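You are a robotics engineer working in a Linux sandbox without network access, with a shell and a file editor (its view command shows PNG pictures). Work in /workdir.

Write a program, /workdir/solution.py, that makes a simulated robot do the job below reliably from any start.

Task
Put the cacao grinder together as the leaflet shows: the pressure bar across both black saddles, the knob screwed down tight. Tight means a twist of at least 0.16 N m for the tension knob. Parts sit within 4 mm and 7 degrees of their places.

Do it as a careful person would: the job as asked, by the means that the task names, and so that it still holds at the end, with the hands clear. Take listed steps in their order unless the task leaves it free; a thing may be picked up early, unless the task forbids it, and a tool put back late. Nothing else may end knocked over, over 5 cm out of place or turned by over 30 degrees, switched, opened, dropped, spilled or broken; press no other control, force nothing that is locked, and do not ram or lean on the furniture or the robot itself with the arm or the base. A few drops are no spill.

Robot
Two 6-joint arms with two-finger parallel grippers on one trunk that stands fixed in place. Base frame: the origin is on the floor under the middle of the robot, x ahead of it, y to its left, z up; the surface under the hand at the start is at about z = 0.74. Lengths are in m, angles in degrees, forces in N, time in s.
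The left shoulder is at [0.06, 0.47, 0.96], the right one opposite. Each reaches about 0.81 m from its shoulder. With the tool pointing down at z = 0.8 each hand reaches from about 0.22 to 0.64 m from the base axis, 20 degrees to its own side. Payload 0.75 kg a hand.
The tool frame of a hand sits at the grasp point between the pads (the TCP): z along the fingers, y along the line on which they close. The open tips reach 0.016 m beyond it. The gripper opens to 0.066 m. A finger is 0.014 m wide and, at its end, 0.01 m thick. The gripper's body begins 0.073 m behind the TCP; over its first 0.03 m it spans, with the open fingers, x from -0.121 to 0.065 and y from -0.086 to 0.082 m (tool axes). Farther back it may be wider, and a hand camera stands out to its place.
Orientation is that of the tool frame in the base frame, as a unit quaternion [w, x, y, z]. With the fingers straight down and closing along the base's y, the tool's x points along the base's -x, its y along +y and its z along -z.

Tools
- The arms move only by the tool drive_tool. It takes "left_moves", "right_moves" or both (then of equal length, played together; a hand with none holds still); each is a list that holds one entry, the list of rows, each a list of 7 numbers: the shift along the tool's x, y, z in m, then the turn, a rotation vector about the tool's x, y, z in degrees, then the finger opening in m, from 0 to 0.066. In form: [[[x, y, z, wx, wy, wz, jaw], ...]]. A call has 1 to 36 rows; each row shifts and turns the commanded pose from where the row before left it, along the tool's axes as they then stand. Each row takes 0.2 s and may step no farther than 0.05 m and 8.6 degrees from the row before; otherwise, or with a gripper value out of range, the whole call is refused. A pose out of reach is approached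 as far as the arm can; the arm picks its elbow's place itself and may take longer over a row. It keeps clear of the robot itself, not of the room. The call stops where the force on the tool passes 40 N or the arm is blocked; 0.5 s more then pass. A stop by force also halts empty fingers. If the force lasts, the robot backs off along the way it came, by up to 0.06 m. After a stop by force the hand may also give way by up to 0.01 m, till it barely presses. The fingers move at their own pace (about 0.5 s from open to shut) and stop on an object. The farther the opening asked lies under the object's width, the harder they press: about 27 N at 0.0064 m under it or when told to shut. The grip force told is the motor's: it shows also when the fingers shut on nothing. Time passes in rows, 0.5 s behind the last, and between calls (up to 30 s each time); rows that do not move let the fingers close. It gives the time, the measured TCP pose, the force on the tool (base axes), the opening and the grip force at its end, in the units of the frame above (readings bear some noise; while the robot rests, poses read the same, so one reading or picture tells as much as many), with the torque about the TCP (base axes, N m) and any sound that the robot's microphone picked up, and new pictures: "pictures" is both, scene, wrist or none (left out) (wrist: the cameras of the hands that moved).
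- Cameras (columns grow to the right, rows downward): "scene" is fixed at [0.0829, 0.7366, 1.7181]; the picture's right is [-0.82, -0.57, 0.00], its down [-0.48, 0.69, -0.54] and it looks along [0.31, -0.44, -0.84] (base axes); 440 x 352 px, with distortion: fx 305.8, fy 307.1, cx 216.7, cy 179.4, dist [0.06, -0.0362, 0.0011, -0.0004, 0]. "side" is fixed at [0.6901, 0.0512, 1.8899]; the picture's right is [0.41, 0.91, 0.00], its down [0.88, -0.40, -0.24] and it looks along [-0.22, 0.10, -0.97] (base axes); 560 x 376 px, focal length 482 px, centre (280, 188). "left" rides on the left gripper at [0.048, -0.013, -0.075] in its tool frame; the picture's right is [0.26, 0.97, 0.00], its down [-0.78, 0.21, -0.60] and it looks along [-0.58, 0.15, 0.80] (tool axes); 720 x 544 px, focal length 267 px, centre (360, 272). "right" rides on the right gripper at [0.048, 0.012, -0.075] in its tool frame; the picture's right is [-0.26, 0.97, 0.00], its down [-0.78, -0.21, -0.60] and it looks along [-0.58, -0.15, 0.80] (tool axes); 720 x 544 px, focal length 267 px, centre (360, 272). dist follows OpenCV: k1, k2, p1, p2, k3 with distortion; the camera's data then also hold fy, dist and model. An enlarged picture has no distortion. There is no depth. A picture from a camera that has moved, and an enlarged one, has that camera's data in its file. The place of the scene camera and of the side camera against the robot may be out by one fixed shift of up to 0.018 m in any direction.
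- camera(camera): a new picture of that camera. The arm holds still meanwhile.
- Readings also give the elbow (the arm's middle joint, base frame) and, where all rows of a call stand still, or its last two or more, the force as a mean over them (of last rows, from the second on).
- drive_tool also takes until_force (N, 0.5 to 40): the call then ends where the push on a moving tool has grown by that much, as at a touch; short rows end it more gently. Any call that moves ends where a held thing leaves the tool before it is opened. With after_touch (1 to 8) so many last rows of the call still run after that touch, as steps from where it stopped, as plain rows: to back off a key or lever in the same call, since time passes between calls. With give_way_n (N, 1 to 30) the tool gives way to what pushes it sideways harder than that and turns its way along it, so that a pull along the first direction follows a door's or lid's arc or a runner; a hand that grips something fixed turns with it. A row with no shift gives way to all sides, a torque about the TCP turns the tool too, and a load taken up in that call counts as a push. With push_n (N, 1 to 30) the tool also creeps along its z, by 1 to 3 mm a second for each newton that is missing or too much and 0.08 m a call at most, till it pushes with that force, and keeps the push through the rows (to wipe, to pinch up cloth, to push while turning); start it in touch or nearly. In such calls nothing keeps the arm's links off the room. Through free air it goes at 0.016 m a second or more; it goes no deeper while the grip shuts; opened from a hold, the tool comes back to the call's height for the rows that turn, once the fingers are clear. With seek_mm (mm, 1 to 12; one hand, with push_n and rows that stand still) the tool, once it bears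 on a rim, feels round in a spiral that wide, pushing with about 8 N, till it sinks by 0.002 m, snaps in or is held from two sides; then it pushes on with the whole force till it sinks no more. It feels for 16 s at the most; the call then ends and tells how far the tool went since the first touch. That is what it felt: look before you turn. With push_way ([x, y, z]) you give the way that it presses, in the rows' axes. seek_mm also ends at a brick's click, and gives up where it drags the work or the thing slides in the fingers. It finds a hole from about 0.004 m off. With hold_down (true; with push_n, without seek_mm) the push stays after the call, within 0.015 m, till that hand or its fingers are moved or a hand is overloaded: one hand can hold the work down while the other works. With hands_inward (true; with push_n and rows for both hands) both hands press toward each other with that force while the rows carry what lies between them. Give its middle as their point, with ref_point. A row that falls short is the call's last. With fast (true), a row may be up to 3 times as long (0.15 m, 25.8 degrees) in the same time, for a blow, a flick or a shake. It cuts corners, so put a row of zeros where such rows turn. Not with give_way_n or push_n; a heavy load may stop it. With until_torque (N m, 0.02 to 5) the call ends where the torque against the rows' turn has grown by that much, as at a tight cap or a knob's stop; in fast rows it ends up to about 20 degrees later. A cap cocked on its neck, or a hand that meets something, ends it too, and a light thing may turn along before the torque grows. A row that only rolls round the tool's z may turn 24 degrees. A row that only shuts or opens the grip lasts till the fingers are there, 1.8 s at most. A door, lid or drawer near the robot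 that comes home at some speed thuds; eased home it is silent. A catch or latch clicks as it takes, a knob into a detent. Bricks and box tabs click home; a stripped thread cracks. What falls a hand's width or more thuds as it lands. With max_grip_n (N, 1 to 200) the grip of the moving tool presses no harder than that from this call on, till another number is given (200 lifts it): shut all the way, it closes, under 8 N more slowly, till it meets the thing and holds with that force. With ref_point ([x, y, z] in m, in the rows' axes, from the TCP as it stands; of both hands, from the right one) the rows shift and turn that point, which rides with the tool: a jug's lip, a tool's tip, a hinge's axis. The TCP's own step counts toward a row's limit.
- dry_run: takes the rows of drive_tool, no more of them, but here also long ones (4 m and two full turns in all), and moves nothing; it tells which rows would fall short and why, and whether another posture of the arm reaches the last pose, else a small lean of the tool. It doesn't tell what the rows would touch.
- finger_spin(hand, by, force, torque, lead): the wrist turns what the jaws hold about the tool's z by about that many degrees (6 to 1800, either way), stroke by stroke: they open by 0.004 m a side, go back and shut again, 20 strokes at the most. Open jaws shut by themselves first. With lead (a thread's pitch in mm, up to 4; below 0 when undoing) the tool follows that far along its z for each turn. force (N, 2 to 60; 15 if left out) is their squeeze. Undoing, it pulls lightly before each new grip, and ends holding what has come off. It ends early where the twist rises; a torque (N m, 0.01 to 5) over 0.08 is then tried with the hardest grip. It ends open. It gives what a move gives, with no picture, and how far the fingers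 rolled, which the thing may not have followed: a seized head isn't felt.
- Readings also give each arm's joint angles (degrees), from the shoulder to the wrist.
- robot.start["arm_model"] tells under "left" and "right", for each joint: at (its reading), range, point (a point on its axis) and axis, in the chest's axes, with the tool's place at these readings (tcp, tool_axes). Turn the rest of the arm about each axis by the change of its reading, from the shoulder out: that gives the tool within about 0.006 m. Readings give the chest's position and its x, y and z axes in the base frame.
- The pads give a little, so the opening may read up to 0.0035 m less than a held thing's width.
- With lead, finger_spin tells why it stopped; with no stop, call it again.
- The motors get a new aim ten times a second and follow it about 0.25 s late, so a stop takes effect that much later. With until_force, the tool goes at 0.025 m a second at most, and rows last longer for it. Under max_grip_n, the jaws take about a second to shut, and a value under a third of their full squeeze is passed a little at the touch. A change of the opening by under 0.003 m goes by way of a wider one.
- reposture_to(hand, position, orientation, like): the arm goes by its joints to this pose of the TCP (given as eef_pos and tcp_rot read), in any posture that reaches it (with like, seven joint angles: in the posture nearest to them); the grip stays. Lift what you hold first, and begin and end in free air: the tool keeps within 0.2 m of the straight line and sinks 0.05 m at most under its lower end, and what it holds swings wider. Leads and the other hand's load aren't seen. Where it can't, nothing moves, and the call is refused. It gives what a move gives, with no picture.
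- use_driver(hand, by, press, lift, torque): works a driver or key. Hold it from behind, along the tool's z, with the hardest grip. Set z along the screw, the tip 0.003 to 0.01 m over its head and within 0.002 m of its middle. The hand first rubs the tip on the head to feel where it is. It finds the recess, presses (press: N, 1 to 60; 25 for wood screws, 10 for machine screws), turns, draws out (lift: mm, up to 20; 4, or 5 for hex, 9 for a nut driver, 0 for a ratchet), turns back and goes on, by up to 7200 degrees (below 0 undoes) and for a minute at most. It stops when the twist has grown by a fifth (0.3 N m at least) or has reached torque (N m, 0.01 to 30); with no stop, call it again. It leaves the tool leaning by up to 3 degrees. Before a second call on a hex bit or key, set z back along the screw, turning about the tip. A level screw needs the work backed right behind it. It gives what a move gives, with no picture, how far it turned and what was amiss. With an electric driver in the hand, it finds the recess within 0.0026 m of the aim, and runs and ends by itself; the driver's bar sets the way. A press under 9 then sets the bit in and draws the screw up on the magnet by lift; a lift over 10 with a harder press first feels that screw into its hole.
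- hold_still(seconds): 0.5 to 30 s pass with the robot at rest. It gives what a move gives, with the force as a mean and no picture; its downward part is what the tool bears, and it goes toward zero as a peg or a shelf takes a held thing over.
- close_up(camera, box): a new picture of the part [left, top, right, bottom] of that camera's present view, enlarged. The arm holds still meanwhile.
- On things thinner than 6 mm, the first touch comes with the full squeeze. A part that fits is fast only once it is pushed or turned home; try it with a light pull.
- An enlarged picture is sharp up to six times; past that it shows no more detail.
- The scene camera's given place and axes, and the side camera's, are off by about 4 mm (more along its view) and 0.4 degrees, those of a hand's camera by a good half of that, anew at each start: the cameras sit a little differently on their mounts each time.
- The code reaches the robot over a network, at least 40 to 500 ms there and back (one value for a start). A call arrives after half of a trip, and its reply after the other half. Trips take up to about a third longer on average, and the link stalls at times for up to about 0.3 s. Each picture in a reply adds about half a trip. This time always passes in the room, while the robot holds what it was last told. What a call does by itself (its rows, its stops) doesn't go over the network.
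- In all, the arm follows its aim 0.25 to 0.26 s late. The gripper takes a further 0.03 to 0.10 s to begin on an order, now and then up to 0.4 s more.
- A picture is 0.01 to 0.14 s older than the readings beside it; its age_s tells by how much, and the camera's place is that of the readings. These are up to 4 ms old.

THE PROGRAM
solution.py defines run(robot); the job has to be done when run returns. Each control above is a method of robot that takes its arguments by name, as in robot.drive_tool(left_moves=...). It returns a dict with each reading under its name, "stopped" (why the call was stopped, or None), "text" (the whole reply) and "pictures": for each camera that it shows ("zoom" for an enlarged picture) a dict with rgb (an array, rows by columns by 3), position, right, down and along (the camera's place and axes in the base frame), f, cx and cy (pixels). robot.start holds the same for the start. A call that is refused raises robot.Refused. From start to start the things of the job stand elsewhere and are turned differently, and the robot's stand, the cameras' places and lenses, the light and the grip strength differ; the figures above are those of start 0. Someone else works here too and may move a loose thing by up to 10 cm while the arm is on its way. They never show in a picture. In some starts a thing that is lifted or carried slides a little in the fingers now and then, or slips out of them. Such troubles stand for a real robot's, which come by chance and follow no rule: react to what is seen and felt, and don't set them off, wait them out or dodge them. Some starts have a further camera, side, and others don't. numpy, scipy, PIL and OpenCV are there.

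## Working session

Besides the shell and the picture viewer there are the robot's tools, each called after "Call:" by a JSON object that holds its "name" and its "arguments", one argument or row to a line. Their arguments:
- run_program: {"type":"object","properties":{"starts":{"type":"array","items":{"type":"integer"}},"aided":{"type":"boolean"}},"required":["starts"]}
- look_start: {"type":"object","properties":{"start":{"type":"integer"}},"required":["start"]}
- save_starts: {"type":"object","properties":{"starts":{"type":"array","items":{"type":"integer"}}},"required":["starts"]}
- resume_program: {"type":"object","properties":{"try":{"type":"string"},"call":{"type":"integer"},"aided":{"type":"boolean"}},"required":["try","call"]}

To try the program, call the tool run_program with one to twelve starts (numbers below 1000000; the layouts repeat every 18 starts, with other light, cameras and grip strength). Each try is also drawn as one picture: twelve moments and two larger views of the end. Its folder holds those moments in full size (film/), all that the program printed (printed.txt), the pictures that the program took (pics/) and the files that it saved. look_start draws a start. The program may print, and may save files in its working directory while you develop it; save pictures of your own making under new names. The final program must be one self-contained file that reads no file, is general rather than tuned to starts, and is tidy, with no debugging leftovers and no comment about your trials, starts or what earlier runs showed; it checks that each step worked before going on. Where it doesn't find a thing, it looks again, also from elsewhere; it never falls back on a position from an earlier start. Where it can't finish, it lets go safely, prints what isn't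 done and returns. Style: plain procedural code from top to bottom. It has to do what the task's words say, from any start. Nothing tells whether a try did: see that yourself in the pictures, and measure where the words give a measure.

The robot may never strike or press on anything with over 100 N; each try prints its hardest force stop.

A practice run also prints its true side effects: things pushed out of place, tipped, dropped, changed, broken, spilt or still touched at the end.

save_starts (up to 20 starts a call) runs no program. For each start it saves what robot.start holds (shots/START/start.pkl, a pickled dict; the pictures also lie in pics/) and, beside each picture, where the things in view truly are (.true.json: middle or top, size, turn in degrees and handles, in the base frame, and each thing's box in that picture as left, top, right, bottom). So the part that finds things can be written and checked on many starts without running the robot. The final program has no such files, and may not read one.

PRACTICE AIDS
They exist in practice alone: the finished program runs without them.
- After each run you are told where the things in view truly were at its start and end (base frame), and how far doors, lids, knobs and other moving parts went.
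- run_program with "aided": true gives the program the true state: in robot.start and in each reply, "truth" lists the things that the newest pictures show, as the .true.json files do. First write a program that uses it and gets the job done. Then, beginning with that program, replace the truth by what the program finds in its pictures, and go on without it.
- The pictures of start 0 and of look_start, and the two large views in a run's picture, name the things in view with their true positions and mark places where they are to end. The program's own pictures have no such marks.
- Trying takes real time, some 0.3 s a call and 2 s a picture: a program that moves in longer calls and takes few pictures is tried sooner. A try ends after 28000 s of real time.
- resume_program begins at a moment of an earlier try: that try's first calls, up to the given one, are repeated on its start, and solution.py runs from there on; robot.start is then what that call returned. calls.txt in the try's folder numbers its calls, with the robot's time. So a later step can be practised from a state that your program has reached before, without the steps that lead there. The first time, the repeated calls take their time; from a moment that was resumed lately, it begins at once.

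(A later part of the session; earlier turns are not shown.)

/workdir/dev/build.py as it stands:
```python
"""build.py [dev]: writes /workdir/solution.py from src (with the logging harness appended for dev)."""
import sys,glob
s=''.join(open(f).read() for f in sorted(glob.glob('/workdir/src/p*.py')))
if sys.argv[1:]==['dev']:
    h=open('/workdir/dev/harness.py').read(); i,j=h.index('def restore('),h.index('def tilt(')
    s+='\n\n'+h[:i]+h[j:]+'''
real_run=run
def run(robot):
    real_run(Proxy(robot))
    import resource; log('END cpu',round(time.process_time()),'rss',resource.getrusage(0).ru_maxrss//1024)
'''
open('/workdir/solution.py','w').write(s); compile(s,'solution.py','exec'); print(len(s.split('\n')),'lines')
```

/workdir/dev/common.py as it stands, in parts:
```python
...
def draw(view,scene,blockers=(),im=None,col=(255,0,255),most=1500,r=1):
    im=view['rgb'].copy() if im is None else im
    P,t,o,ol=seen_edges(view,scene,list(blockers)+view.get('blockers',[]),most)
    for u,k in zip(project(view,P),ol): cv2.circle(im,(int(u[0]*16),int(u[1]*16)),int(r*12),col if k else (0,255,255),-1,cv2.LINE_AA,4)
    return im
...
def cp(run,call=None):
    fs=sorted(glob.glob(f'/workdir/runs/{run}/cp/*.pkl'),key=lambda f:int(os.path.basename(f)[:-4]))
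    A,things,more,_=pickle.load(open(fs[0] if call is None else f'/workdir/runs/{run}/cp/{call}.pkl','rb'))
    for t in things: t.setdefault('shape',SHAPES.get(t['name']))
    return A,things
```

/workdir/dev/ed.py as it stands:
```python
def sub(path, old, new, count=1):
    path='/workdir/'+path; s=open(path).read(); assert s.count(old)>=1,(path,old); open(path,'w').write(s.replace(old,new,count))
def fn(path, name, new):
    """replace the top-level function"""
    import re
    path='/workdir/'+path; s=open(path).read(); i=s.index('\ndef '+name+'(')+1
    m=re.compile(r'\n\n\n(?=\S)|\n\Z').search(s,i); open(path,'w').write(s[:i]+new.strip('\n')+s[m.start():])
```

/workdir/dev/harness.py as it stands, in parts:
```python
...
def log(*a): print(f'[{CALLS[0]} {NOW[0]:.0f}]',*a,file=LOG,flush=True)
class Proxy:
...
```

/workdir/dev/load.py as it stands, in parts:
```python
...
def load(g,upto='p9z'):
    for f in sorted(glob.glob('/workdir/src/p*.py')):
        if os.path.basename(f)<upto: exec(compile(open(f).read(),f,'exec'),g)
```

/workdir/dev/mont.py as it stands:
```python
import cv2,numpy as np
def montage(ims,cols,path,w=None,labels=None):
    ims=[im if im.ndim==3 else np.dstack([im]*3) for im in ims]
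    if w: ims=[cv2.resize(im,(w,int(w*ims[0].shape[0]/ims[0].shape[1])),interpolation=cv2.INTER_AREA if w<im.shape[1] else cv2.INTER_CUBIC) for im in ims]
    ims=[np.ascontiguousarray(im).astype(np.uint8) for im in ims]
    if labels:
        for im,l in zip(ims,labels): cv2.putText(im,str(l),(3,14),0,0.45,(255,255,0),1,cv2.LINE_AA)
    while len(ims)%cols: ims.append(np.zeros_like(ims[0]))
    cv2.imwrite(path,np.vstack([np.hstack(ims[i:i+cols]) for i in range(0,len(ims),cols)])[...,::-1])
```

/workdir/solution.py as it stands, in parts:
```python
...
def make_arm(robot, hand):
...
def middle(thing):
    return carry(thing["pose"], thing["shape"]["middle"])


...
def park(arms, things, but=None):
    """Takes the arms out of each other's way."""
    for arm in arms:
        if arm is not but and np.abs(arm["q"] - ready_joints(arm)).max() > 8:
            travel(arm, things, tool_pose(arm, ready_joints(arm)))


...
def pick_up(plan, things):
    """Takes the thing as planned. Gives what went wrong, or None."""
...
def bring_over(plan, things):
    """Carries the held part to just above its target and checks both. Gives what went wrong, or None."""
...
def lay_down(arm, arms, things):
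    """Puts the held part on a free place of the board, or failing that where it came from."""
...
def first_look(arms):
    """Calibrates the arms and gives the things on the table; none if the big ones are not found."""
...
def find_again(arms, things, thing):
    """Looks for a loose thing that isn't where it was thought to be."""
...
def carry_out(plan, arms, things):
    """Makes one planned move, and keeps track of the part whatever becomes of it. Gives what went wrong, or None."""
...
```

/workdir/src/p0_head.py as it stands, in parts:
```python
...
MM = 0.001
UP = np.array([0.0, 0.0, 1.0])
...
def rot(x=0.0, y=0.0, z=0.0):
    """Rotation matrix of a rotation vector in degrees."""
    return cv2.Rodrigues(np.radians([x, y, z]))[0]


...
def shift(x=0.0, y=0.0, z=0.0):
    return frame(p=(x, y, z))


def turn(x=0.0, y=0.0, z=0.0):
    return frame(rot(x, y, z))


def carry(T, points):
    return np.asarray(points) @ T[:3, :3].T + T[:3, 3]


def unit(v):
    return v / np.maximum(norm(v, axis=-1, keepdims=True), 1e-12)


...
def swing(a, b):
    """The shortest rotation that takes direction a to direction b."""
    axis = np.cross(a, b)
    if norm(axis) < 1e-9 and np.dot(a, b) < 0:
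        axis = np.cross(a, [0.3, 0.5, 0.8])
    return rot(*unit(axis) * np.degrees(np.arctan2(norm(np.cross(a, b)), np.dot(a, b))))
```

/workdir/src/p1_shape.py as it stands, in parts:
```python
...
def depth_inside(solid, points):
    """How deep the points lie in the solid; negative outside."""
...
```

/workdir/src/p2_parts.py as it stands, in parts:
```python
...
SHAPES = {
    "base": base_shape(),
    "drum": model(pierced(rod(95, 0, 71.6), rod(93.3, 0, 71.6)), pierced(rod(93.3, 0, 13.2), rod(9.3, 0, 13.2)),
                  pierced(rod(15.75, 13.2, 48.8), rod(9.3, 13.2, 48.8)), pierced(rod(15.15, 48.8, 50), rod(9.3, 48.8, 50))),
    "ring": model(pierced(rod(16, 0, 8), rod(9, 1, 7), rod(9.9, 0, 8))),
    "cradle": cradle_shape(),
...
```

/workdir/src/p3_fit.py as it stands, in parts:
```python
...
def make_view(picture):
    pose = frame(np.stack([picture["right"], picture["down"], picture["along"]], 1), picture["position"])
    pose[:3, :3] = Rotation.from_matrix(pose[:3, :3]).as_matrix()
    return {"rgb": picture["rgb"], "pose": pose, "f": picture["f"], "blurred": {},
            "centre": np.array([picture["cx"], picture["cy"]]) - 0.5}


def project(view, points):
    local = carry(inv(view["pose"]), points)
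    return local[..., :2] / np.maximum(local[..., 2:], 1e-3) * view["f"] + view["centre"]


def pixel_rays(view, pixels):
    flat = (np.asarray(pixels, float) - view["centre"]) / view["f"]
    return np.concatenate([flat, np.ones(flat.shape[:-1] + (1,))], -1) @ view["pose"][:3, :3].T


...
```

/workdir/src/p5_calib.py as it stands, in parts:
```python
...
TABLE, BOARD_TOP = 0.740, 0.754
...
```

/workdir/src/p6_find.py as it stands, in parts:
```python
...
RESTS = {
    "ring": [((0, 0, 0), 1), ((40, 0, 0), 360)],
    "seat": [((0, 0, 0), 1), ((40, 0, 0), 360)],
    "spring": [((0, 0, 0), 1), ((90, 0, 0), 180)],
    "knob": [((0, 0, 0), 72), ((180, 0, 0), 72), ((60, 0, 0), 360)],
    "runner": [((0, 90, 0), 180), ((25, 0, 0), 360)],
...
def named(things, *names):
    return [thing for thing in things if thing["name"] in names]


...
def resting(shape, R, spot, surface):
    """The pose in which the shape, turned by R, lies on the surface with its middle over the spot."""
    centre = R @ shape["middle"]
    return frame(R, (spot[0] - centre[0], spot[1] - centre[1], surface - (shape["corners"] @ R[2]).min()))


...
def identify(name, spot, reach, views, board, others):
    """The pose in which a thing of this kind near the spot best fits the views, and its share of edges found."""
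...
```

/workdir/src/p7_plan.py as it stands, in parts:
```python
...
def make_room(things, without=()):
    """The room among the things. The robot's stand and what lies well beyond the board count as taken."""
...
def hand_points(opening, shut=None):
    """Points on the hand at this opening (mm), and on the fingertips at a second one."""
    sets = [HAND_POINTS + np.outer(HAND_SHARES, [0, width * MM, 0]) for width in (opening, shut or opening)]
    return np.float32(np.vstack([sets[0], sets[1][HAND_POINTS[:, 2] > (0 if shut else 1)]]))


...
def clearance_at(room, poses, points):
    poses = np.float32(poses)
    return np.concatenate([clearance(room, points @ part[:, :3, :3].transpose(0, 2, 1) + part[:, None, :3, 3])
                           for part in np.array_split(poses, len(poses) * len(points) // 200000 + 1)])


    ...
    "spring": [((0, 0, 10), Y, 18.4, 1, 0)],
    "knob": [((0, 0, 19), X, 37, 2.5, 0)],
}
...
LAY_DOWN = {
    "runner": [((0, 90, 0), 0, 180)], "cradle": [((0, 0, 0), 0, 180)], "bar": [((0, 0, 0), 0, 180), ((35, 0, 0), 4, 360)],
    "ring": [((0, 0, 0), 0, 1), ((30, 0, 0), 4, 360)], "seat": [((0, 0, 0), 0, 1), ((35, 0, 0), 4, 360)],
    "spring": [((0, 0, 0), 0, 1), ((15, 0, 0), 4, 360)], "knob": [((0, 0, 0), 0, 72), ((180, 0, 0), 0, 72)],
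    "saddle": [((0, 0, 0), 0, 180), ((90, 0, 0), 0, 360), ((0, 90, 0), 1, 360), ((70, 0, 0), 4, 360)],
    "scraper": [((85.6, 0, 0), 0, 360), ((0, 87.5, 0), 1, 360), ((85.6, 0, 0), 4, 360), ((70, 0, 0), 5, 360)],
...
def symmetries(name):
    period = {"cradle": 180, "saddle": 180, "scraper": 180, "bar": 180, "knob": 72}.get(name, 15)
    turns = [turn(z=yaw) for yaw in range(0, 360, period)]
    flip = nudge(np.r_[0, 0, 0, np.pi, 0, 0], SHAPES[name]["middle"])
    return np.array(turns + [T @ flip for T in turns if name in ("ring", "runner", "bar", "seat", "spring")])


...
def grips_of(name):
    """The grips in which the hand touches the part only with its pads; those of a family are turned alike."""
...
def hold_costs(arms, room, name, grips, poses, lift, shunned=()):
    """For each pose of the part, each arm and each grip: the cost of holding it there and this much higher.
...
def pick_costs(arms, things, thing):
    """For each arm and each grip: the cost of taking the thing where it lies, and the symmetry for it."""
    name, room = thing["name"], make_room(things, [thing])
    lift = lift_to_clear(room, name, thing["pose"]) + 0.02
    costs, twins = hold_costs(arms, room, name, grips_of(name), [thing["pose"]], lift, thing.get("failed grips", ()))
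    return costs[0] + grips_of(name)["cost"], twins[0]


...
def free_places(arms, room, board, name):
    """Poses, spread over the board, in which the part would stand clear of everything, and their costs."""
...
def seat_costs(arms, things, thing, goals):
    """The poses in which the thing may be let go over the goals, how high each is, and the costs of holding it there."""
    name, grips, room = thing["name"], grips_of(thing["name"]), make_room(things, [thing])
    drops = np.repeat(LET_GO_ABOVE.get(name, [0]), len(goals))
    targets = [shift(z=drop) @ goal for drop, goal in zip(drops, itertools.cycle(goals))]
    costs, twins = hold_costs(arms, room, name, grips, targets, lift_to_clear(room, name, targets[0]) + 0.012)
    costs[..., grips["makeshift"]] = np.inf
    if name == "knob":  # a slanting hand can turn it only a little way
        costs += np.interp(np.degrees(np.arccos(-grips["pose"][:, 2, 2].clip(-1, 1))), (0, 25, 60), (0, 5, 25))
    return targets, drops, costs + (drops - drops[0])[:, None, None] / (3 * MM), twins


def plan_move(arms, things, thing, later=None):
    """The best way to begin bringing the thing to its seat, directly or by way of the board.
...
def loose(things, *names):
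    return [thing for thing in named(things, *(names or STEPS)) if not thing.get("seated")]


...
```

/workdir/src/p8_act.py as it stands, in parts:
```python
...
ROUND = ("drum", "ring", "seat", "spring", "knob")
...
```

```bash
cd /workdir; cat dev/common.py | head -60; cat > dev/r1.py <<'EOF'
from common import *
rng=np.random.default_rng(0)
for name in ("ring","seat","spring","knob","runner","saddle","scraper","bar","cradle"):
    S=SHAPES[name]; C=S['corners']; P=rng.uniform(C.min(0),C.max(0),(60000,3))
    ins=np.any([depth_inside(s,P)>0 for s in S['solids']],0); com=P[ins].mean(0)
    H=ConvexHull(C); E=np.unique(H.equations.round(3),axis=0); out=[]
    for e in E:
        n=unit(e[:3]); h=(C@n); F=C[h>h.max()-0.3*MM]
        R=swing(n,-UP); f=(F@R.T)[:,:2]; c=(R@com)[:2]
        d=cv2.pointPolygonTest(cv2.convexHull(np.float32(f*1000)),(c*1000).tolist(),True)
        if d>0.2:
            known=min(np.degrees(np.arccos(np.clip((T[:3,:3]@n)@(rot(*t).T@-UP),-1,1))) for t,_ in RESTS[name] for T in list(symmetries(name))+[turn(z=a)@T for a in range(0,360,3) for T in symmetries(name)[[0,-1]] if name in ROUND[:4]+("runner",)])
            out.append((round(known),round(np.degrees(np.arccos(-n[2]))),round((np.degrees(np.arctan2(n[1],n[0])))%360) if name not in ROUND[:4]+("runner",) else 0,round(d,0)))
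    print(name,(com*1000).round(1),sorted(set(o for o in out if o[0]>6)))
EOF
cd dev; python r1.py
```

```text
import sys,glob,pickle,json,time,os
os.environ.setdefault('OPENBLAS_NUM_THREADS','1')
sys.path.insert(0,'/workdir/dev')
from mont import montage
def _load(g,upto='q'):
    for f in sorted(glob.glob('/workdir/src/p*.py')):
        if os.path.basename(f)<upto: exec(compile(open(f).read(),f,'exec'),g)
_load(globals())
np.set_printoptions(precision=3,suppress=True,linewidth=200)
def draw(view,scene,blockers=(),im=None,col=(255,0,255),most=1500,r=1):
    im=view['rgb'].copy() if im is None else im
    P,t,o,ol=seen_edges(view,scene,list(blockers)+view.get('blockers',[]),most)
    for u,k in zip(project(view,P),ol): cv2.circle(im,(int(u[0]*16),int(u[1]*16)),int(r*12),col if k else (0,255,255),-1,cv2.LINE_AA,4)
    return im
def survey(s):
    f=sorted(glob.glob(f'/workdir/runs/*_start{s}/survey.pkl'))[0]
    V,E,T=pickle.load(open(f,'rb'))
    arms={h:{'hand':h,'side':1 if h=='left' else -1,'errors':USUAL_ERRORS.copy(),'eye':E[h],'load':0.0} for h in E}
    views=[]
    for i,(h,q,o,p) in enumerate(V):
        sv=lambda p:solve(arms[h]['side'],make_view(p)['pose']@inv(E[h]))
        arms[h]['q']=q+sv(p)-sv(V[i-i%3][3]); arms[h]['opening']=o; views.append(hand_view(arms[h],p))
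    for a in arms.values():
        own=[v for v in views[::3] if v['arm'] is a]; find_fingers(a,own)
        for v in views: place_view(v)
        balance_colours(a,own)
    return arms,views
sys.path.insert(0,'/workdir')
def truth(s):
    T={}
    for f in glob.glob(f'/workdir/shots/{s%18}/pics/*.true.json'):
        for t in json.load(open(f))['things']: T[(t['name'],tuple(t['centre']))]=t
    return sorted(T.values(),key=lambda t:t['name'])
def big_truth(s):
    T={t['name'].split()[-1]:t for t in truth(s)}
    return [{'name':n,'shape':SHAPES[n],'pose':frame(rot(z=T[n]['yaw']),(*T[n]['centre'][:2],0.754))} for n in('base','drum','cradle')]

def calibrated(s):
    arms,views=survey(s); E,P=pickle.load(open(f'/workdir/dev/cal/{s}.pkl','rb')); things=big_truth(s)+[make_thing('board',None)]
    for h in arms: arms[h]['errors']=E[h]
    for t,T in zip(things,P): t['pose']=T
    for v in views: place_view(v)
    return arms,views,things

def small_truth(s,things):
    T0=big_truth(s); A=np.array([t['pose'][:2,3] for t in T0]); B=np.array([t['pose'][:2,3] for t in things[:3]])
    a,b=A-A.mean(0),B-B.mean(0); th=np.degrees(np.arctan2((a[:,0]*b[:,1]-a[:,1]*b[:,0]).sum(),(a*b).sum())); R=rot(z=th)
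    M=frame(R,np.r_[B.mean(0),0]-R@np.r_[A.mean(0),0])
    return [(t['name'].split()[-1],carry(M,t['centre']),t) for t in truth(s) if t['name'].split()[-1] in('ring','seat','spring','knob','runner','saddle','scraper','bar','holder','rest')]

def layout(s):
    E,P=pickle.load(open(f'/workdir/dev/cal/{s}.pkl','rb'))
    arms=[{'hand':h,'side':1 if h=='left' else -1,'errors':E[h],'load':0.0} for h in('left','right')]
    things=[{'name':n,'pose':T,'shape':sh or SHAPES[n]} for n,T,sh in pickle.load(open(f'/workdir/dev/cal/things{s}.pkl','rb'))]
    TR=small_truth(s,things); b=named(things,'board')[0]
    things=[x for x in things if x['name'] not in('spring','runner') or min(norm(middle(x)-c) for n,c,t in TR if n==x['name'])<0.012]
    for n,c,t in TR:
        if min([norm(middle(x)-c) for x in named(things,n)],default=9)>0.015:
            R=rot(z=t['yaw'])@(rot(y=90) if n=='runner' else np.eye(3)); things.append(make_thing(n,frame(R,c-R@SHAPES[n]['middle'])))
    for x in things:
ring [ 0.1 -0.1  4. ] [(50, 90, 0, 2.0)]
seat [ 0. -0.  4.] [(50, 90, 0, 2.0)]
spring [-0.1 -0.  10.1] []
knob [ 0.  -0.1 15.3] [(16, 60, 36, 4.0), (16, 60, 108, 4.0), (16, 60, 180, 4.0), (16, 60, 252, 4.0), (16, 60, 324, 4.0), (35, 90, 36, 3.0), (35, 90, 108, 3.0), (35, 90, 180, 3.0), (35, 90, 252, 3.0), (35, 90, 324, 3.0)]
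runner [-0.  -0.1 -0.1] [(25, 0, 0, 4.0), (25, 180, 0, 4.0)]
saddle [ 0.1  0.  27.4] [(8, 82, 90, 0.0), (8, 82, 270, 0.0)]
scraper [ 0.1 -0.  50.5] []
bar [ 0. -0.  5.] [(90, 90, 0, 5.0), (90, 90, 180, 5.0)]
cradle [-0.  -0.3 28.5] [(90, 90, 0, 13.0), (90, 90, 53, 4.0), (90, 90, 127, 4.0), (90, 90, 180, 13.0), (90, 90, 233, 4.0), (90, 90, 307, 4.0), (180, 180, 90, 23.0), (180, 180, 180, 23.0), (180, 180, 270, 23.0)]
```

```bash
cd /workdir; python - <<'EOF'
import sys; sys.path.insert(0,'dev')
from ed import sub
sub('src/p6_find.py','''    "ring": [((0, 0, 0), 1), ((40, 0, 0), 360)],
    "seat": [((0, 0, 0), 1), ((40, 0, 0), 360)],''','''    "ring": [((0, 0, 0), 1), ((40, 0, 0), 360), ((90, 0, 0), 180)],
    "seat": [((0, 0, 0), 1), ((40, 0, 0), 360), ((90, 0, 0), 180)],''')
sub('src/p6_find.py','''((180, 0, 0), 72), ((60, 0, 0), 360)],''','''((180, 0, 0), 72), ((0, -60, 0), 360), ((0, -90, 0), 360)],''')
EOF
cat dev/t20.py | head -30; sed -n 1,25p dev/t19.py; cat runs/049_start104/pics/1086_zoom.json; ls runs/048_start89/cp; grep -n "def make_view" -A16 src/*.py; grep -n "def hand_view" -A22 src/*.py
```

```text
from common import *
import common
for calls in ((161,167),(173,179),(938,944)):
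    V,things,more=looks('045_start57',*calls); it=iter(V)
    common.look_at=lambda *a:next(it)
    n=len(things); inspect([],things,more['point']-0.01*UP,['seat']); print([(t['name'],middle(t),t['share']) for t in things[n:]])
for c in (874,880,885,891,898,903,908,913,919,924,944,982):
    fs=sorted(int(os.path.basename(f)[:3]) for f in glob.glob('/workdir/runs/045_start68/cases/*_look.pkl')); calls=[f for f in fs if f<=c][-2:]
    V,things,more=looks('045_start68',*calls); it=iter(V)
    common.look_at=lambda *a:next(it)
    n=len(things); inspect([],things,more['point']-0.01*UP,['bar']); print(c,[(t['name'],middle(t),t['share']) for t in things[n:]])
from common import *
V,things,more=looks('045_start68',817,823)
views=[v[1] for v in V]
bar=named(things,'bar')[0]; goal=bar['pose']
A,_=cp('045_start68')
for a in A: a['load']=0.0
look_at=lambda *a:[]
import common
common.look_at=lambda *a:[]
print(is_seated(A,things,bar,goal,views), d6(bar['pose']@inv(goal),middle(bar)))
p=plan_move(A,things,bar); print(p['cost'],p['final'],p['arm']['hand'],p['width'])
# wide release
for name in ('drum','ring','cradle','runner','saddle','scraper','bar','seat','spring','knob'):
  for s in (0,3,8):
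    arms,T=layout(s); L=foreseen(T,name); part=loose(L,name)[0]; p=plan_move(arms,L,part)
    if not p.get('final'): 
        tg,dr,c,tw=seat_costs(arms,L,part,seats(name,L)[0]); t,k,kind=np.unravel_index((c+grips_of(name)['cost']).argmin(),c.shape)
        p={'to':tg[t]@symmetries(name)[tw[t,k,kind]],'grip':grips_of(name)['pose'][kind],'width':grips_of(name)['width'][kind]}
    part['pose']=p['to']; room=make_room(L)
    print(name,s,round(p['width']*1000),[clearance_at(room,[p['to']@p['grip']],hand_points(round(min(p['width']+sp*MM,OPEN)/MM))[HAND_SHARES!=0])[0] for sp in (9,18,27)])
{"position": [0.4039, 0.1268, 1.0543], "right": [0.6936, -0.7203, 0.0104], "down": [-0.664, -0.6337, 0.3969], "along": [-0.2793, -0.2822, -0.9178], "f": 647.0, "cx": 404.8, "cy": 592.0, "age_s": 0.036}151.pkl
220.pkl
262.pkl
338.pkl
380.pkl
440.pkl
488.pkl
557.pkl
624.pkl
717.pkl
796.pkl
834.pkl
869.pkl
913.pkl
src/p3_fit.py:6:def make_view(picture):
src/p3_fit.py-7-    pose = frame(np.stack([picture["right"], picture["down"], picture["along"]], 1), picture["position"])
src/p3_fit.py-8-    pose[:3, :3] = Rotation.from_matrix(pose[:3, :3]).as_matrix()
src/p3_fit.py-9-    return {"rgb": picture["rgb"], "pose": pose, "f": picture["f"], "blurred": {},
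src/p3_fit.py-10-            "centre": np.array([picture["cx"], picture["cy"]]) - 0.5}
src/p3_fit.py-11-
src/p3_fit.py-12-
src/p3_fit.py-13-def project(view, points):
src/p3_fit.py-14-    local = carry(inv(view["pose"]), points)
src/p3_fit.py-15-    return local[..., :2] / np.maximum(local[..., 2:], 1e-3) * view["f"] + view["centre"]
src/p3_fit.py-16-
src/p3_fit.py-17-
src/p3_fit.py-18-def pixel_rays(view, pixels):
src/p3_fit.py-19-    flat = (np.asarray(pixels, float) - view["centre"]) / view["f"]
src/p3_fit.py-20-    return np.concatenate([flat, np.ones(flat.shape[:-1] + (1,))], -1) @ view["pose"][:3, :3].T
src/p3_fit.py-21-
src/p3_fit.py-22-
src/p5_calib.py:22:def hand_view(arm, picture):
src/p5_calib.py-23-    return place_view({**make_view(picture), "arm": arm, "q": arm["q"], "opening": arm["opening"],
src/p5_calib.py-24-                       "torque": gravity_torque(arm, arm["q"])})
src/p5_calib.py-25-
src/p5_calib.py-26-
src/p5_calib.py-27-def find_fingers(arm, views):
src/p5_calib.py-28-    """Corrects the camera's place in the hand by where the dark fingers stand in these pictures of one zoom."""
src/p5_calib.py-29-    shape = fingers(round(views[0]["opening"] / MM, 1), 0.0)
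src/p5_calib.py-30-    tips = {**shape, "edges": shape["edges"][shape["edges"][:, 2] > -0.03]}
src/p5_calib.py-31-    bright = {**views[0], "rgb": np.sort([view["rgb"] for view in views], axis=0)[-2], "pose": arm["eye"],
src/p5_calib.py-32-              "blockers": [], "blurred": {}}
src/p5_calib.py-33-    start = slide_search(bright, [(tips, np.eye(4))], 6 * MM)[0][1]
src/p5_calib.py-34-    motion, share, _ = fit([bright], [(tips, np.eye(4))], spread(4, 0.1), 3 * MM, start=start, pivot=np.zeros(3))
src/p5_calib.py-35-    if share > 0.5:
src/p5_calib.py-36-        arm["eye"] = shift(*-motion[:3, 3]) @ arm["eye"]
src/p5_calib.py-37-
src/p5_calib.py-38-
src/p5_calib.py-39-def middle(thing):
src/p5_calib.py-40-    return carry(thing["pose"], thing["shape"]["middle"])
src/p5_calib.py-41-
src/p5_calib.py-42-
src/p5_calib.py-43-def placed(things):
src/p5_calib.py-44-    return [(thing["shape"], thing["pose"]) for thing in things]
```

```bash
cd /workdir/dev; cat > r2.py <<'EOF'
from common import *
A,things=cp('048_start89')[:2]
import pickle
A,T,more,_=pickle.load(open('/workdir/runs/048_start89/cp/913.pkl','rb'))
for t in T: t.setdefault('shape',SHAPES.get(t['name']))
for a in A: a['load']=0.0
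board=named(T,'board')[0]
print(board['pose'][:3,3], named(T,'base')[0]['pose'][:3,3])
for name,tilt in (('knob',(0,-90,0)),('knob',(0,-60,0)),('knob',(180,0,0)),('seat',(90,0,0))):
    k=named(T,name)[0]; old=dict(k); k['seated']=False
    if name=='seat': named(T,'spring')[0]['seated']=False
    for spot in ((0.33,0.05),(0.45,-0.05),(0.38,0.45),(0.55,0.5)):
        out=[]
        for yaw in range(0,360,60):
            k['pose']=resting(k['shape'],rot(z=yaw)@rot(*tilt),spot,BOARD_TOP)
            p=plan_move(A,T,k); out.append((round(p['cost'],1),p['arm']['hand'][0],'F' if p['final'] else 'r%d'%round(np.degrees(np.arccos(np.clip(p['to'][2,2],-1,1))))))
        print(name,tilt,spot,out,flush=True)
    k.update(old)
EOF
time python r2.py
cat > r3.py <<'EOF'
from common import *
import pickle
A,T,more,_=pickle.load(open('/workdir/runs/048_start89/cp/913.pkl','rb'))
for t in T: t.setdefault('shape',SHAPES.get(t['name']))
board=named(T,'board')[0]; board['pose']=shift(0.5,0.2,BOARD_TOP)@turn(z=90)
j=json.load(open('/workdir/runs/049_start104/pics/1086_zoom.json')); j['rgb']=cv2.imread('/workdir/runs/049_start104/pics/1086_zoom.png')[...,::-1].copy()
v={**make_view(j),'blockers':[],'arm':A[1]}
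h,w=v['rgb'].shape[:2]; r=pixel_rays(v,np.array([335/480*w,253/363*h])); e=v['pose'][:3,3]; spot=e+r*(0.772-e[2])/r[2]; spot[2]=BOARD_TOP; print(spot)
s,P=identify('knob',spot,0.03,[v],board,[]); print(s,P[:3,2],carry(P,SHAPES['knob']['middle']))
im=draw(v,[(SHAPES['knob'],P)]); u=project(v,carry(P,SHAPES['knob']['middle'])).astype(int); cv2.imwrite('/tmp/a.png',cv2.resize(im[u[1]-80:u[1]+80,u[0]-80:u[0]+80,::-1],None,fx=3,fy=3))
EOF
python r3.py
```

```text
[0.474 0.161 0.754] [0.515 0.162 0.754]
knob (0, -90, 0) (0.33, 0.05) [(np.float64(17.4), 'l', 'r0'), (np.float64(11.1), 'r', 'r0'), (np.float64(9.4), 'r', 'r0'), (np.float64(38.9), 'r', 'F'), (np.float64(24.9), 'l', 'F'), (np.float64(9.5), 'l', 'r0')]
knob (0, -90, 0) (0.45, -0.05) [(np.float64(9.4), 'l', 'r0'), (np.float64(10.7), 'r', 'r0'), (np.float64(9.5), 'r', 'r0'), (np.float64(inf), 'l', 'F'), (np.float64(34.3), 'l', 'F'), (np.float64(10.9), 'l', 'r0')]
knob (0, -90, 0) (0.38, 0.45) [(np.float64(inf), 'l', 'F'), (np.float64(12.3), 'l', 'r0'), (np.float64(10.9), 'l', 'r0'), (np.float64(27.8), 'l', 'r0'), (np.float64(9.6), 'l', 'r0'), (np.float64(11.0), 'l', 'r0')]
knob (0, -90, 0) (0.55, 0.5) [(np.float64(9.4), 'l', 'r0'), (np.float64(9.6), 'l', 'r0'), (np.float64(9.4), 'l', 'r0'), (np.float64(35.9), 'l', 'F'), (np.float64(10.7), 'l', 'r0'), (np.float64(9.4), 'l', 'r0')]
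knob (0, -60, 0) (0.33, 0.05) [(np.float64(6.4), 'l', 'F'), (np.float64(8.0), 'r', 'r0'), (np.float64(8.0), 'r', 'r0'), (np.float64(9.0), 'l', 'r0'), (np.float64(7.4), 'l', 'F'), (np.float64(4.8), 'l', 'F')]
knob (0, -60, 0) (0.45, -0.05) [(np.float64(5.1), 'l', 'F'), (np.float64(8.0), 'r', 'r0'), (np.float64(8.0), 'r', 'r0'), (np.float64(10.6), 'r', 'r0'), (np.float64(10.5), 'l', 'r0'), (np.float64(6.2), 'l', 'F')]
knob (0, -60, 0) (0.38, 0.45) [(np.float64(31.8), 'l', 'r0'), (np.float64(6.4), 'l', 'F'), (np.float64(4.7), 'l', 'F'), (np.float64(6.4), 'l', 'F'), (np.float64(4.7), 'l', 'F'), (np.float64(6.4), 'l', 'F')]
knob (0, -60, 0) (0.55, 0.5) [(np.float64(4.6), 'l', 'F'), (np.float64(4.4), 'l', 'F'), (np.float64(5.4), 'l', 'F'), (np.float64(8.5), 'l', 'r0'), (np.float64(6.1), 'l', 'F'), (np.float64(4.4), 'l', 'F')]
knob (180, 0, 0) (0.33, 0.05) [(np.float64(inf), 'l', 'F'), (np.float64(inf), 'l', 'F'), (np.float64(inf), 'l', 'F'), (np.float64(inf), 'l', 'F'), (np.float64(inf), 'l', 'F'), (np.float64(inf), 'l', 'F')]
knob (180, 0, 0) (0.45, -0.05) [(np.float64(inf), 'l', 'F'), (np.float64(inf), 'l', 'F'), (np.float64(inf), 'l', 'F'), (np.float64(inf), 'l', 'F'), (np.float64(inf), 'l', 'F'), (np.float64(inf), 'l', 'F')]
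knob (180, 0, 0) (0.38, 0.45) [(np.float64(inf), 'l', 'F'), (np.float64(inf), 'l', 'F'), (np.float64(inf), 'l', 'F'), (np.float64(inf), 'l', 'F'), (np.float64(inf), 'l', 'F'), (np.float64(inf), 'l', 'F')]
knob (180, 0, 0) (0.55, 0.5) [(np.float64(inf), 'l', 'F'), (np.float64(inf), 'l', 'F'), (np.float64(inf), 'l', 'F'), (np.float64(inf), 'l', 'F'), (np.float64(inf), 'l', 'F'), (np.float64(inf), 'l', 'F')]
seat (90, 0, 0) (0.33, 0.05) [(np.float64(5.4), 'l', 'F'), (np.float64(4.5), 'l', 'F'), (np.float64(4.5), 'l', 'F'), (np.float64(5.4), 'l', 'F'), (np.float64(4.5), 'l', 'F'), (np.float64(4.5), 'l', 'F')]
seat (90, 0, 0) (0.45, -0.05) [(np.float64(7.5), 'l', 'F'), (np.float64(3.0), 'l', 'F'), (np.float64(9.7), 'l', 'F'), (np.float64(7.5), 'l', 'F'), (np.float64(3.0), 'l', 'F'), (np.float64(9.7), 'l', 'F')]
seat (90, 0, 0) (0.38, 0.45) [(np.float64(5.6), 'l', 'F'), (np.float64(7.9), 'l', 'F'), (np.float64(7.9), 'l', 'F'), (np.float64(5.6), 'l', 'F'), (np.float64(7.9), 'l', 'F'), (np.float64(7.9), 'l', 'F')]
seat (90, 0, 0) (0.55, 0.5) [(np.float64(2.9), 'l', 'F'), (np.float64(2.9), 'l', 'F'), (np.float64(2.9), 'l', 'F'), (np.float64(2.9), 'l', 'F'), (np.float64(2.9), 'l', 'F'), (np.float64(2.9), 'l', 'F')]
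[0.416 0.077 0.754]
0.6709091752568878 [-0.967 -0.251  0.035] [0.419 0.075 0.765]
real	1m23.177s
user	1m19.801s
sys	0m3.337s
```

```bash
cd /workdir; python - <<'EOF'
import sys; sys.path.insert(0,'dev')
from ed import sub
sub('src/p7_plan.py','''    "spring": [((0, 0, 0), 0, 1), ((15, 0, 0), 4, 360)], "knob": [((0, 0, 0), 0, 72), ((180, 0, 0), 0, 72)],
''','''    "spring": [((0, 0, 0), 0, 1), ((15, 0, 0), 4, 360)], "knob": [((0, 0, 0), 0, 72), ((0, -90, 0), 1, 360)],
''')
sub('src/p7_plan.py','''    "knob": [((0, 0, 19), X, 37, 2.5, 0)],''','''    "knob": [((0, 0, 19), X, 37, 2.5, 0), ((0, 0, 6), Y, 19.8, 2.5, 4)],''')
s=open('dev/r2.py').read().replace(",('knob',(0,-60,0))","").replace(",('seat',(90,0,0))","").replace("round(p['cost'],1)","float(round(p['cost'],1)),round(p['width']*1000)")
open('dev/r2.py','w').write(s)
EOF
cd dev; time python r2.py
```

```text
[0.474 0.161 0.754] [0.515 0.162 0.754]
knob (0, -90, 0) (0.33, 0.05) [(17.3, 37, 'r', 'r90'), (11.1, 37, 'r', 'r0'), (9.4, 37, 'r', 'r0'), (38.9, 37, 'r', 'F'), (19.2, 37, 'l', 'r90'), (9.5, 37, 'l', 'r0')]
knob (0, -90, 0) (0.45, -0.05) [(9.4, 37, 'l', 'r0'), (10.7, 37, 'r', 'r0'), (9.5, 37, 'r', 'r0'), (41.7, 37, 'r', 'r90'), (34.3, 37, 'l', 'F'), (10.9, 37, 'l', 'r0')]
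knob (0, -90, 0) (0.38, 0.45) [(45.9, 20, 'l', 'r90'), (12.3, 37, 'l', 'r0'), (10.9, 37, 'l', 'r0'), (23.5, 20, 'l', 'r90'), (9.6, 37, 'l', 'r0'), (11.0, 37, 'l', 'r0')]
knob (0, -90, 0) (0.55, 0.5) [(9.4, 37, 'l', 'r0'), (9.6, 37, 'l', 'r0'), (9.4, 37, 'l', 'r0'), (35.9, 37, 'l', 'F'), (10.7, 37, 'l', 'r0'), (9.4, 37, 'l', 'r0')]
knob (180, 0, 0) (0.33, 0.05) [(47.2, 20, 'r', 'r90'), (47.2, 20, 'r', 'r90'), (47.2, 20, 'r', 'r90'), (46.1, 20, 'l', 'r90'), (47.5, 20, 'r', 'r90'), (47.2, 20, 'r', 'r90')]
knob (180, 0, 0) (0.45, -0.05) [(47.3, 20, 'r', 'r90'), (47.2, 20, 'r', 'r90'), (47.2, 20, 'r', 'r90'), (45.7, 20, 'r', 'r90'), (45.7, 20, 'r', 'r90'), (47.2, 20, 'r', 'r90')]
knob (180, 0, 0) (0.38, 0.45) [(48.1, 20, 'l', 'r90'), (48.1, 20, 'l', 'r90'), (48.1, 20, 'l', 'r90'), (48.1, 20, 'l', 'r90'), (48.1, 20, 'l', 'r90'), (48.1, 20, 'l', 'r90')]
knob (180, 0, 0) (0.55, 0.5) [(47.5, 20, 'l', 'r90'), (47.5, 20, 'l', 'r90'), (47.5, 20, 'l', 'r90'), (47.5, 20, 'l', 'r90'), (47.5, 20, 'l', 'r90'), (47.5, 20, 'l', 'r90')]
real	1m23.502s
user	1m21.606s
sys	0m1.876s
```

```bash
cd /workdir/dev; cat > r2.py <<'EOF'
from common import *
import pickle
A,T,more,_=pickle.load(open('/workdir/runs/048_start89/cp/913.pkl','rb'))
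for t in T: t.setdefault('shape',SHAPES.get(t['name']))
for a in A: a['load']=0.0
tl=lambda T:round(np.degrees(np.arccos(min(1,-T[2,2]))))
for name,tilt,spot,yaw in (('knob',(180,0,0),(0.33,0.05),0),('knob',(180,0,0),(0.55,0.5),30),('knob',(0,-90,0),(0.38,0.45),0),('knob',(0,-90,0),(0.45,-0.05),180),('knob',(0,-90,0),(0.33,0.05),180),('knob',(0,-90,0),(0.45,-0.05),240)):
    k=named(T,name)[0]
    k['pose']=resting(k['shape'],rot(z=yaw)@rot(*tilt),spot,BOARD_TOP); print(tilt,spot,yaw)
    for i in range(5):
        p=plan_move(A,T,k); room=make_room(T,[k]); pts=hand_points(round(p['width']/MM+9),round(p['width']/MM))
        print('   ',round(p['cost'],1),round(p['width']*1000),p['arm']['hand'],'F' if p['final'] else 'r%d'%round(np.degrees(np.arccos(np.clip(p['to'][2,2],-1,1)))),'tilts',tl(p['from']@p['grip']),tl(p['to']@p['grip']),'free',clearance_at(room,[p['from']@p['grip'],p['to']@p['grip']],pts),flush=True)
        if p['final'] or not np.isfinite(p['cost']): break
        k['pose']=p['to']
EOF
time python r2.py
```

```text
(180, 0, 0) (0.33, 0.05) 0
    47.2 20 right r90 tilts 52 38 free [20 20]
    10.6 37 left r0 tilts 48 45 free [20 12]
    1.8 37 left F tilts 0 0 free [20 12]
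(180, 0, 0) (0.55, 0.5) 30
    47.5 20 left r90 tilts 52 38 free [20  8]
    12.3 37 right r0 tilts 48 45 free [12 20]
    1.8 37 left F tilts 0 0 free [20 12]
(0, -90, 0) (0.38, 0.45) 0
    45.9 20 left r90 tilts 15 15 free [ 5 12]
    10.7 37 right r0 tilts 41 52 free [20 20]
    1.8 37 left F tilts 0 0 free [20 12]
(0, -90, 0) (0.45, -0.05) 180
    41.7 37 right r90 tilts 18 18 free [20 20]
    12.8 37 left r0 tilts 55 38 free [ 3 20]
    1.8 37 left F tilts 0 0 free [20 12]
(0, -90, 0) (0.33, 0.05) 180
    38.9 37 right F tilts 29 67 free [ 5 12]
(0, -90, 0) (0.45, -0.05) 240
    34.3 37 left F tilts 29 67 free [ 8 12]
real	0m18.799s
user	0m18.388s
sys	0m0.396s
```

```bash
cd /workdir; python - <<'EOF'
import sys; sys.path.insert(0,'dev')
from ed import sub
sub('src/p7_plan.py','''(0, 25, 60), (0, 5, 25))''','''(0, 25, 45, 60), (0, 5, 16, 60))''')
EOF
cat > dev/probe_rim.py <<'EOF'

def force_lay(arms,things,x,tilt):
    name=x['name']; keep=LAY_DOWN[name]; LAY_DOWN[name]=[(tilt,0,360)]
    grips=grips_of(name); pick,pt=pick_costs(arms,things,x); room=make_room(things,[x])
    places,lay=free_places(arms,room,named(things,'board')[0],name); LAY_DOWN[name]=keep; places=places[::3]
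    more,mt=hold_costs(arms,room,name,grips,places,0.03); total=pick+more
    t,k,kind=np.unravel_index(total.argmin(),total.shape)
    p={"cost":total.min(),"arm":arms[k],"thing":x,"grip":grips["pose"][kind],"width":grips["width"][kind],"from":x["pose"]@symmetries(name)[pt[k,kind]],"final":False,"to":places[t]@symmetries(name)[mt[t,k,kind]],"drop":0}
    log('FORCE',tilt); return carry_out(p,arms,things)
full_run=run
def run(robot):
    s=int(os.getcwd().split('start')[-1])
    if s==104: return full_run(robot)
    robot=Proxy(robot); arms=[make_arm(robot,h) for h in('left','right')]
    things=first_look(arms)
    name='seat' if s==93 else 'knob'
    for tilt in {90:[(0,-90,0)],91:[(0,-60,0)],92:[(0,-90,0),(180,0,0)],93:[(90,0,0)]}[s]:
        x=min(loose(things,name),key=lambda t:abs(middle(t)[0]-0.38)); force_lay(arms,things,x,tilt)
    x=min(loose(things,name),key=lambda t:abs(t['pose'][2,2]) if s==93 else 0); x['pose']=shift(0.03,0.03)@x['pose']
    log('NOW RECOVER'); find_again(arms,things,x)
    for _ in range(5):
        x=min(loose(things,name),key=lambda t:abs(t['pose'][2,2]),default=None)
        if x is None: log('NOT FOUND'); break
        p=plan_move(arms,things,x); log('axis',x['pose'][:3,2],p['cost'],p['final'])
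        if not np.isfinite(p['cost']): break
        if p['final']:
            log(pick_up(p,things),bring_over(p,things)); lay_down(p['arm'],arms,things); break
        carry_out(p,arms,things)
    park(arms,things)
EOF
python dev/build.py dev; cat dev/probe_rim.py >> solution.py; python -c "compile(open('solution.py').read(),'s','exec')"
```

```text
2927 lines
```

Call:
{"name": "run_program", "arguments": {
  "starts": [104,90,91,92,93],
  "aided": true
}}

```text
start 104: the program ran to its end; ended at 2229 s after 1371 calls; force stops 0; side effects: none; picture: runs/050_start104/film.png
truly, at the start (base frame, m): grinder base middle [0.561, 0.264, 0.858], turned -91.0 degrees; grinder drum middle [0.602, 0.58, 0.79], turned 101.0 degrees; thrust ring middle [0.721, 0.3, 0.744], turned 124.0 degrees; runner cradle middle [0.594, 0.048, 0.783], turned -91.0 degrees; stone runner middle [0.412, 0.606, 0.784], turned -91.0 degrees; runner saddle middle [0.522, -0.072, 0.773], turned 99.0 degrees; drum scraper middle [0.647, -0.146, 0.759], turned -81.0 degrees; spring seat middle [0.438, 0.413, 0.758], turned 95.0 degrees; stone runner middle [0.371, 0.465, 0.78], turned -163.0 degrees; runner saddle middle [0.569, -0.181, 0.766], turned 94.0 degrees; drum scraper middle [0.653, -0.059, 0.759], turned 53.0 degrees; spring seat middle [0.374, 0.202, 0.758], turned -122.0 degrees; pressure bar middle [0.394, -0.037, 0.759], turned -66.0 degrees; pressure spring middle [0.567, 0.396, 0.764], turned -69.0 degrees; tension knob middle [0.405, 0.131, 0.766], turned -91.0 degrees; scraper holder middle [0.601, -0.097, 0.774], turned -91.0 degrees
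truly, at the end (base frame, m): grinder base middle [0.494, 0.276, 0.858], turned -83.0 degrees; grinder drum middle [0.494, 0.276, 0.864], turned 149.0 degrees; thrust ring middle [0.494, 0.276, 0.882], turned 151.0 degrees; runner cradle middle [0.494, 0.276, 0.874], turned -83.0 degrees; stone runner middle [0.488, 0.326, 0.866], turned -83.0 degrees; runner saddle middle [0.488, 0.328, 0.889], turned 97.0 degrees; drum scraper middle [0.432, 0.269, 0.881], turned 8.0 degrees; spring seat middle [0.494, 0.276, 0.922], turned 176.0 degrees; stone runner middle [0.5, 0.227, 0.866], turned -83.0 degrees; runner saddle middle [0.5, 0.225, 0.889], turned -83.0 degrees; drum scraper middle [0.556, 0.283, 0.881], turned 7.0 degrees; spring seat middle [0.493, 0.276, 0.95], turned -70.0 degrees; pressure bar middle [0.494, 0.276, 0.913], turned 96.0 degrees; pressure spring middle [0.494, 0.276, 0.936], turned 89.0 degrees; tension knob middle [0.494, 0.276, 0.967], turned 22.0 degrees; runner rest middle [0.41, 0.566, 0.759], turned -91.0 degrees
The grinder is put together and its knob is tight.

start 90: the program ran to its end; ended at 355 s after 248 calls; force stops 0; side effects: none; picture: runs/050_start90/film.png
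truly, at the start (base frame, m): grinder base middle [0.525, 0.322, 0.858], turned 86.0 degrees; grinder drum middle [0.568, 0.579, 0.79], turned -157.0 degrees; thrust ring middle [0.293, 0.5, 0.758], turned -142.0 degrees; runner cradle middle [0.544, 0.112, 0.783], turned -90.0 degrees; stone runner middle [0.398, 0.536, 0.78], turned 98.0 degrees; runner saddle middle [0.405, -0.085, 0.766], turned 89.0 degrees; drum scraper middle [0.639, -0.079, 0.758], turned -67.0 degrees; spring seat middle [0.296, 0.56, 0.758], turned 145.0 degrees; stone runner middle [0.385, 0.742, 0.78], turned -11.0 degrees; runner saddle middle [0.511, -0.14, 0.759], turned 49.0 degrees; drum scraper middle [0.472, -0.033, 0.759], turned -125.0 degrees; spring seat middle [0.362, -0.011, 0.758], turned 106.0 degrees; pressure bar middle [0.333, 0.17, 0.759], turned -117.0 degrees; pressure spring middle [0.303, 0.394, 0.764], turned -92.0 degrees; tension knob middle [0.294, 0.349, 0.766], turned -111.0 degrees; scraper holder middle [0.554, -0.033, 0.774], turned -90.0 degrees
truly, at the end (base frame, m): grinder base middle [0.525, 0.322, 0.858], turned 86.0 degrees; grinder drum middle [0.568, 0.579, 0.79], turned -157.0 degrees; thrust ring middle [0.293, 0.5, 0.758], turned -142.0 degrees; runner cradle middle [0.544, 0.112, 0.783], turned -90.0 degrees; stone runner middle [0.398, 0.536, 0.78], turned 98.0 degrees; runner saddle middle [0.405, -0.085, 0.766], turned 89.0 degrees; drum scraper middle [0.639, -0.079, 0.758], turned -67.0 degrees; spring seat middle [0.296, 0.56, 0.758], turned 145.0 degrees; stone runner middle [0.385, 0.742, 0.78], turned -11.0 degrees; runner saddle middle [0.511, -0.14, 0.759], turned 49.0 degrees; drum scraper middle [0.472, -0.033, 0.759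], turned -125.0 degrees; spring seat middle [0.362, -0.011, 0.758], turned 106.0 degrees; pressure bar middle [0.333, 0.17, 0.759], turned -117.0 degrees; pressure spring middle [0.303, 0.394, 0.764], turned -92.0 degrees; tension knob middle [0.369, 0.066, 0.766], turned 163.0 degrees; runner rest middle [0.355, 0.627, 0.759], turned -90.0 degrees

start 91: the program ran to its end; ended at 378 s after 246 calls; force stops 0; side effects: none; picture: runs/050_start91/film.png
truly, at the start (base frame, m): grinder base middle [0.517, 0.167, 0.858], turned -91.0 degrees; grinder drum middle [0.541, 0.47, 0.79], turned -67.0 degrees; thrust ring middle [0.314, 0.154, 0.758], turned 177.0 degrees; runner cradle middle [0.547, -0.049, 0.783], turned -91.0 degrees; stone runner middle [0.341, 0.309, 0.78], turned 10.0 degrees; runner saddle middle [0.418, -0.021, 0.773], turned -91.0 degrees; drum scraper middle [0.526, -0.268, 0.754], turned 76.0 degrees; spring seat middle [0.652, 0.246, 0.758], turned -120.0 degrees; stone runner middle [0.313, 0.427, 0.78], turned 34.0 degrees; runner saddle middle [0.314, -0.117, 0.773], turned 79.0 degrees; drum scraper middle [0.668, -0.107, 0.779], turned -58.0 degrees; spring seat middle [0.674, 0.159, 0.744], turned -176.0 degrees; pressure bar middle [0.356, -0.1, 0.759], turned -91.0 degrees; pressure spring middle [0.311, 0.112, 0.764], turned 12.0 degrees; tension knob middle [0.312, 0.225, 0.766], turned 48.0 degrees; green cutting board middle [0.477, 0.168, 0.747], turned -91.0 degrees
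truly, at the end (base frame, m): grinder base middle [0.517, 0.167, 0.858], turned -91.0 degrees; grinder drum middle [0.541, 0.47, 0.79], turned -67.0 degrees; thrust ring middle [0.314, 0.154, 0.758], turned 177.0 degrees; runner cradle middle [0.547, -0.049, 0.783], turned -91.0 degrees; stone runner middle [0.341, 0.309, 0.78], turned 10.0 degrees; runner saddle middle [0.418, -0.021, 0.773], turned -91.0 degrees; drum scraper middle [0.526, -0.268, 0.754], turned 76.0 degrees; spring seat middle [0.652, 0.246, 0.758], turned -120.0 degrees; stone runner middle [0.313, 0.427, 0.78], turned 34.0 degrees; runner saddle middle [0.314, -0.117, 0.773], turned 79.0 degrees; drum scraper middle [0.668, -0.107, 0.779], turned -58.0 degrees; spring seat middle [0.674, 0.159, 0.744], turned -176.0 degrees; pressure bar middle [0.356, -0.1, 0.759], turned -91.0 degrees; pressure spring middle [0.311, 0.112, 0.764], turned 12.0 degrees; tension knob middle [0.325, 0.046, 0.766], turned 162.0 degrees; runner rest middle [0.369, 0.47, 0.759], turned -91.0 degrees

start 92: the program ran to its end; ended at 448 s after 289 calls; force stops 0; side effects: none; picture: runs/050_start92/film.png
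truly, at the start (base frame, m): grinder base middle [0.515, 0.215, 0.858], turned -90.0 degrees; grinder drum middle [0.577, 0.451, 0.79], turned 99.0 degrees; thrust ring middle [0.413, 0.427, 0.758], turned 177.0 degrees; runner cradle middle [0.551, 0.0, 0.783], turned -90.0 degrees; stone runner middle [0.367, 0.607, 0.78], turned -154.0 degrees; runner saddle middle [0.301, 0.027, 0.766], turned 177.0 degrees; drum scraper middle [0.44, -0.189, 0.759], turned -129.0 degrees; spring seat middle [0.399, 0.378, 0.758], turned 81.0 degrees; stone runner middle [0.318, 0.418, 0.78], turned -22.0 degrees; runner saddle middle [0.632, -0.209, 0.766], turned 146.0 degrees; drum scraper middle [0.466, -0.107, 0.759], turned -36.0 degrees; spring seat middle [0.384, 0.245, 0.758], turned 42.0 degrees; pressure bar middle [0.36, -0.074, 0.759], turned -115.0 degrees; pressure spring middle [0.442, 0.482, 0.764], turned 35.0 degrees; tension knob middle [0.395, 0.033, 0.766], turned -110.0 degrees; green cutting board middle [0.476, 0.215, 0.747], turned -90.0 degrees
truly, at the end (base frame, m): grinder base middle [0.515, 0.215, 0.858], turned -90.0 degrees; grinder drum middle [0.577, 0.451, 0.79], turned 99.0 degrees; thrust ring middle [0.413, 0.427, 0.758], turned 177.0 degrees; runner cradle middle [0.551, 0.0, 0.783], turned -90.0 degrees; stone runner middle [0.367, 0.607, 0.78], turned -154.0 degrees; runner saddle middle [0.301, 0.027, 0.766], turned 177.0 degrees; drum scraper middle [0.44, -0.189, 0.759], turned -129.0 degrees; spring seat middle [0.399, 0.378, 0.758], turned 81.0 degrees; stone runner middle [0.318, 0.418, 0.78], turned -22.0 degrees; runner saddle middle [0.632, -0.209, 0.766], turned 146.0 degrees; drum scraper middle [0.466, -0.107,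 0.759], turned -36.0 degrees; spring seat middle [0.384, 0.245, 0.758], turned 42.0 degrees; pressure bar middle [0.36, -0.074, 0.759], turned -115.0 degrees; pressure spring middle [0.442, 0.482, 0.764], turned 35.0 degrees; tension knob middle [0.329, 0.103, 0.766], turned 90.0 degrees; runner rest middle [0.36, 0.515, 0.759], turned -90.0 degrees

start 93: the program ran to its end; ended at 354 s after 253 calls; force stops 0; side effects: none; picture: runs/050_start93/film.png
truly, at the start (base frame, m): grinder base middle [0.462, 0.16, 0.858], turned -90.0 degrees; grinder drum middle [0.483, 0.395, 0.79], turned -90.0 degrees; thrust ring middle [0.327, 0.181, 0.758], turned 104.0 degrees; runner cradle middle [0.498, -0.055, 0.783], turned -90.0 degrees; stone runner middle [0.392, 0.552, 0.78], turned -6.0 degrees; runner saddle middle [0.385, -0.216, 0.773], turned 39.0 degrees; drum scraper middle [0.579, -0.222, 0.759], turned -27.0 degrees; spring seat middle [0.61, 0.184, 0.752], turned 122.0 degrees; stone runner middle [0.281, 0.324, 0.78], turned 160.0 degrees; runner saddle middle [0.622, -0.118, 0.759], turned 78.0 degrees; drum scraper middle [0.617, 0.044, 0.779], turned 57.0 degrees; spring seat middle [0.372, -0.148, 0.758], turned -39.0 degrees; pressure bar middle [0.296, 0.076, 0.759], turned 105.0 degrees; tension knob middle [0.359, -0.03, 0.766], turned 63.0 degrees; green cutting board middle [0.423, 0.16, 0.747], turned -90.0 degrees; scraper holder middle [0.508, -0.2, 0.774], turned -90.0 degrees
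truly, at the end (base frame, m): grinder base middle [0.462, 0.16, 0.858], turned -90.0 degrees; grinder drum middle [0.483, 0.395, 0.79], turned -90.0 degrees; thrust ring middle [0.327, 0.181, 0.758], turned 104.0 degrees; runner cradle middle [0.498, -0.055, 0.783], turned -90.0 degrees; stone runner middle [0.392, 0.552, 0.78], turned -6.0 degrees; runner saddle middle [0.385, -0.216, 0.773], turned 39.0 degrees; drum scraper middle [0.579, -0.222, 0.759], turned -27.0 degrees; spring seat middle [0.577, 0.55, 0.758], turned 43.0 degrees; stone runner middle [0.281, 0.324, 0.78], turned 160.0 degrees; runner saddle middle [0.622, -0.118, 0.759], turned 78.0 degrees; drum scraper middle [0.617, 0.044, 0.779], turned 57.0 degrees; spring seat middle [0.373, -0.148, 0.758], turned -55.0 degrees; pressure bar middle [0.296, 0.076, 0.759], turned 105.0 degrees; tension knob middle [0.359, -0.03, 0.766], turned 63.0 degrees; runner rest middle [0.308, 0.46, 0.759], turned -90.0 degrees
```

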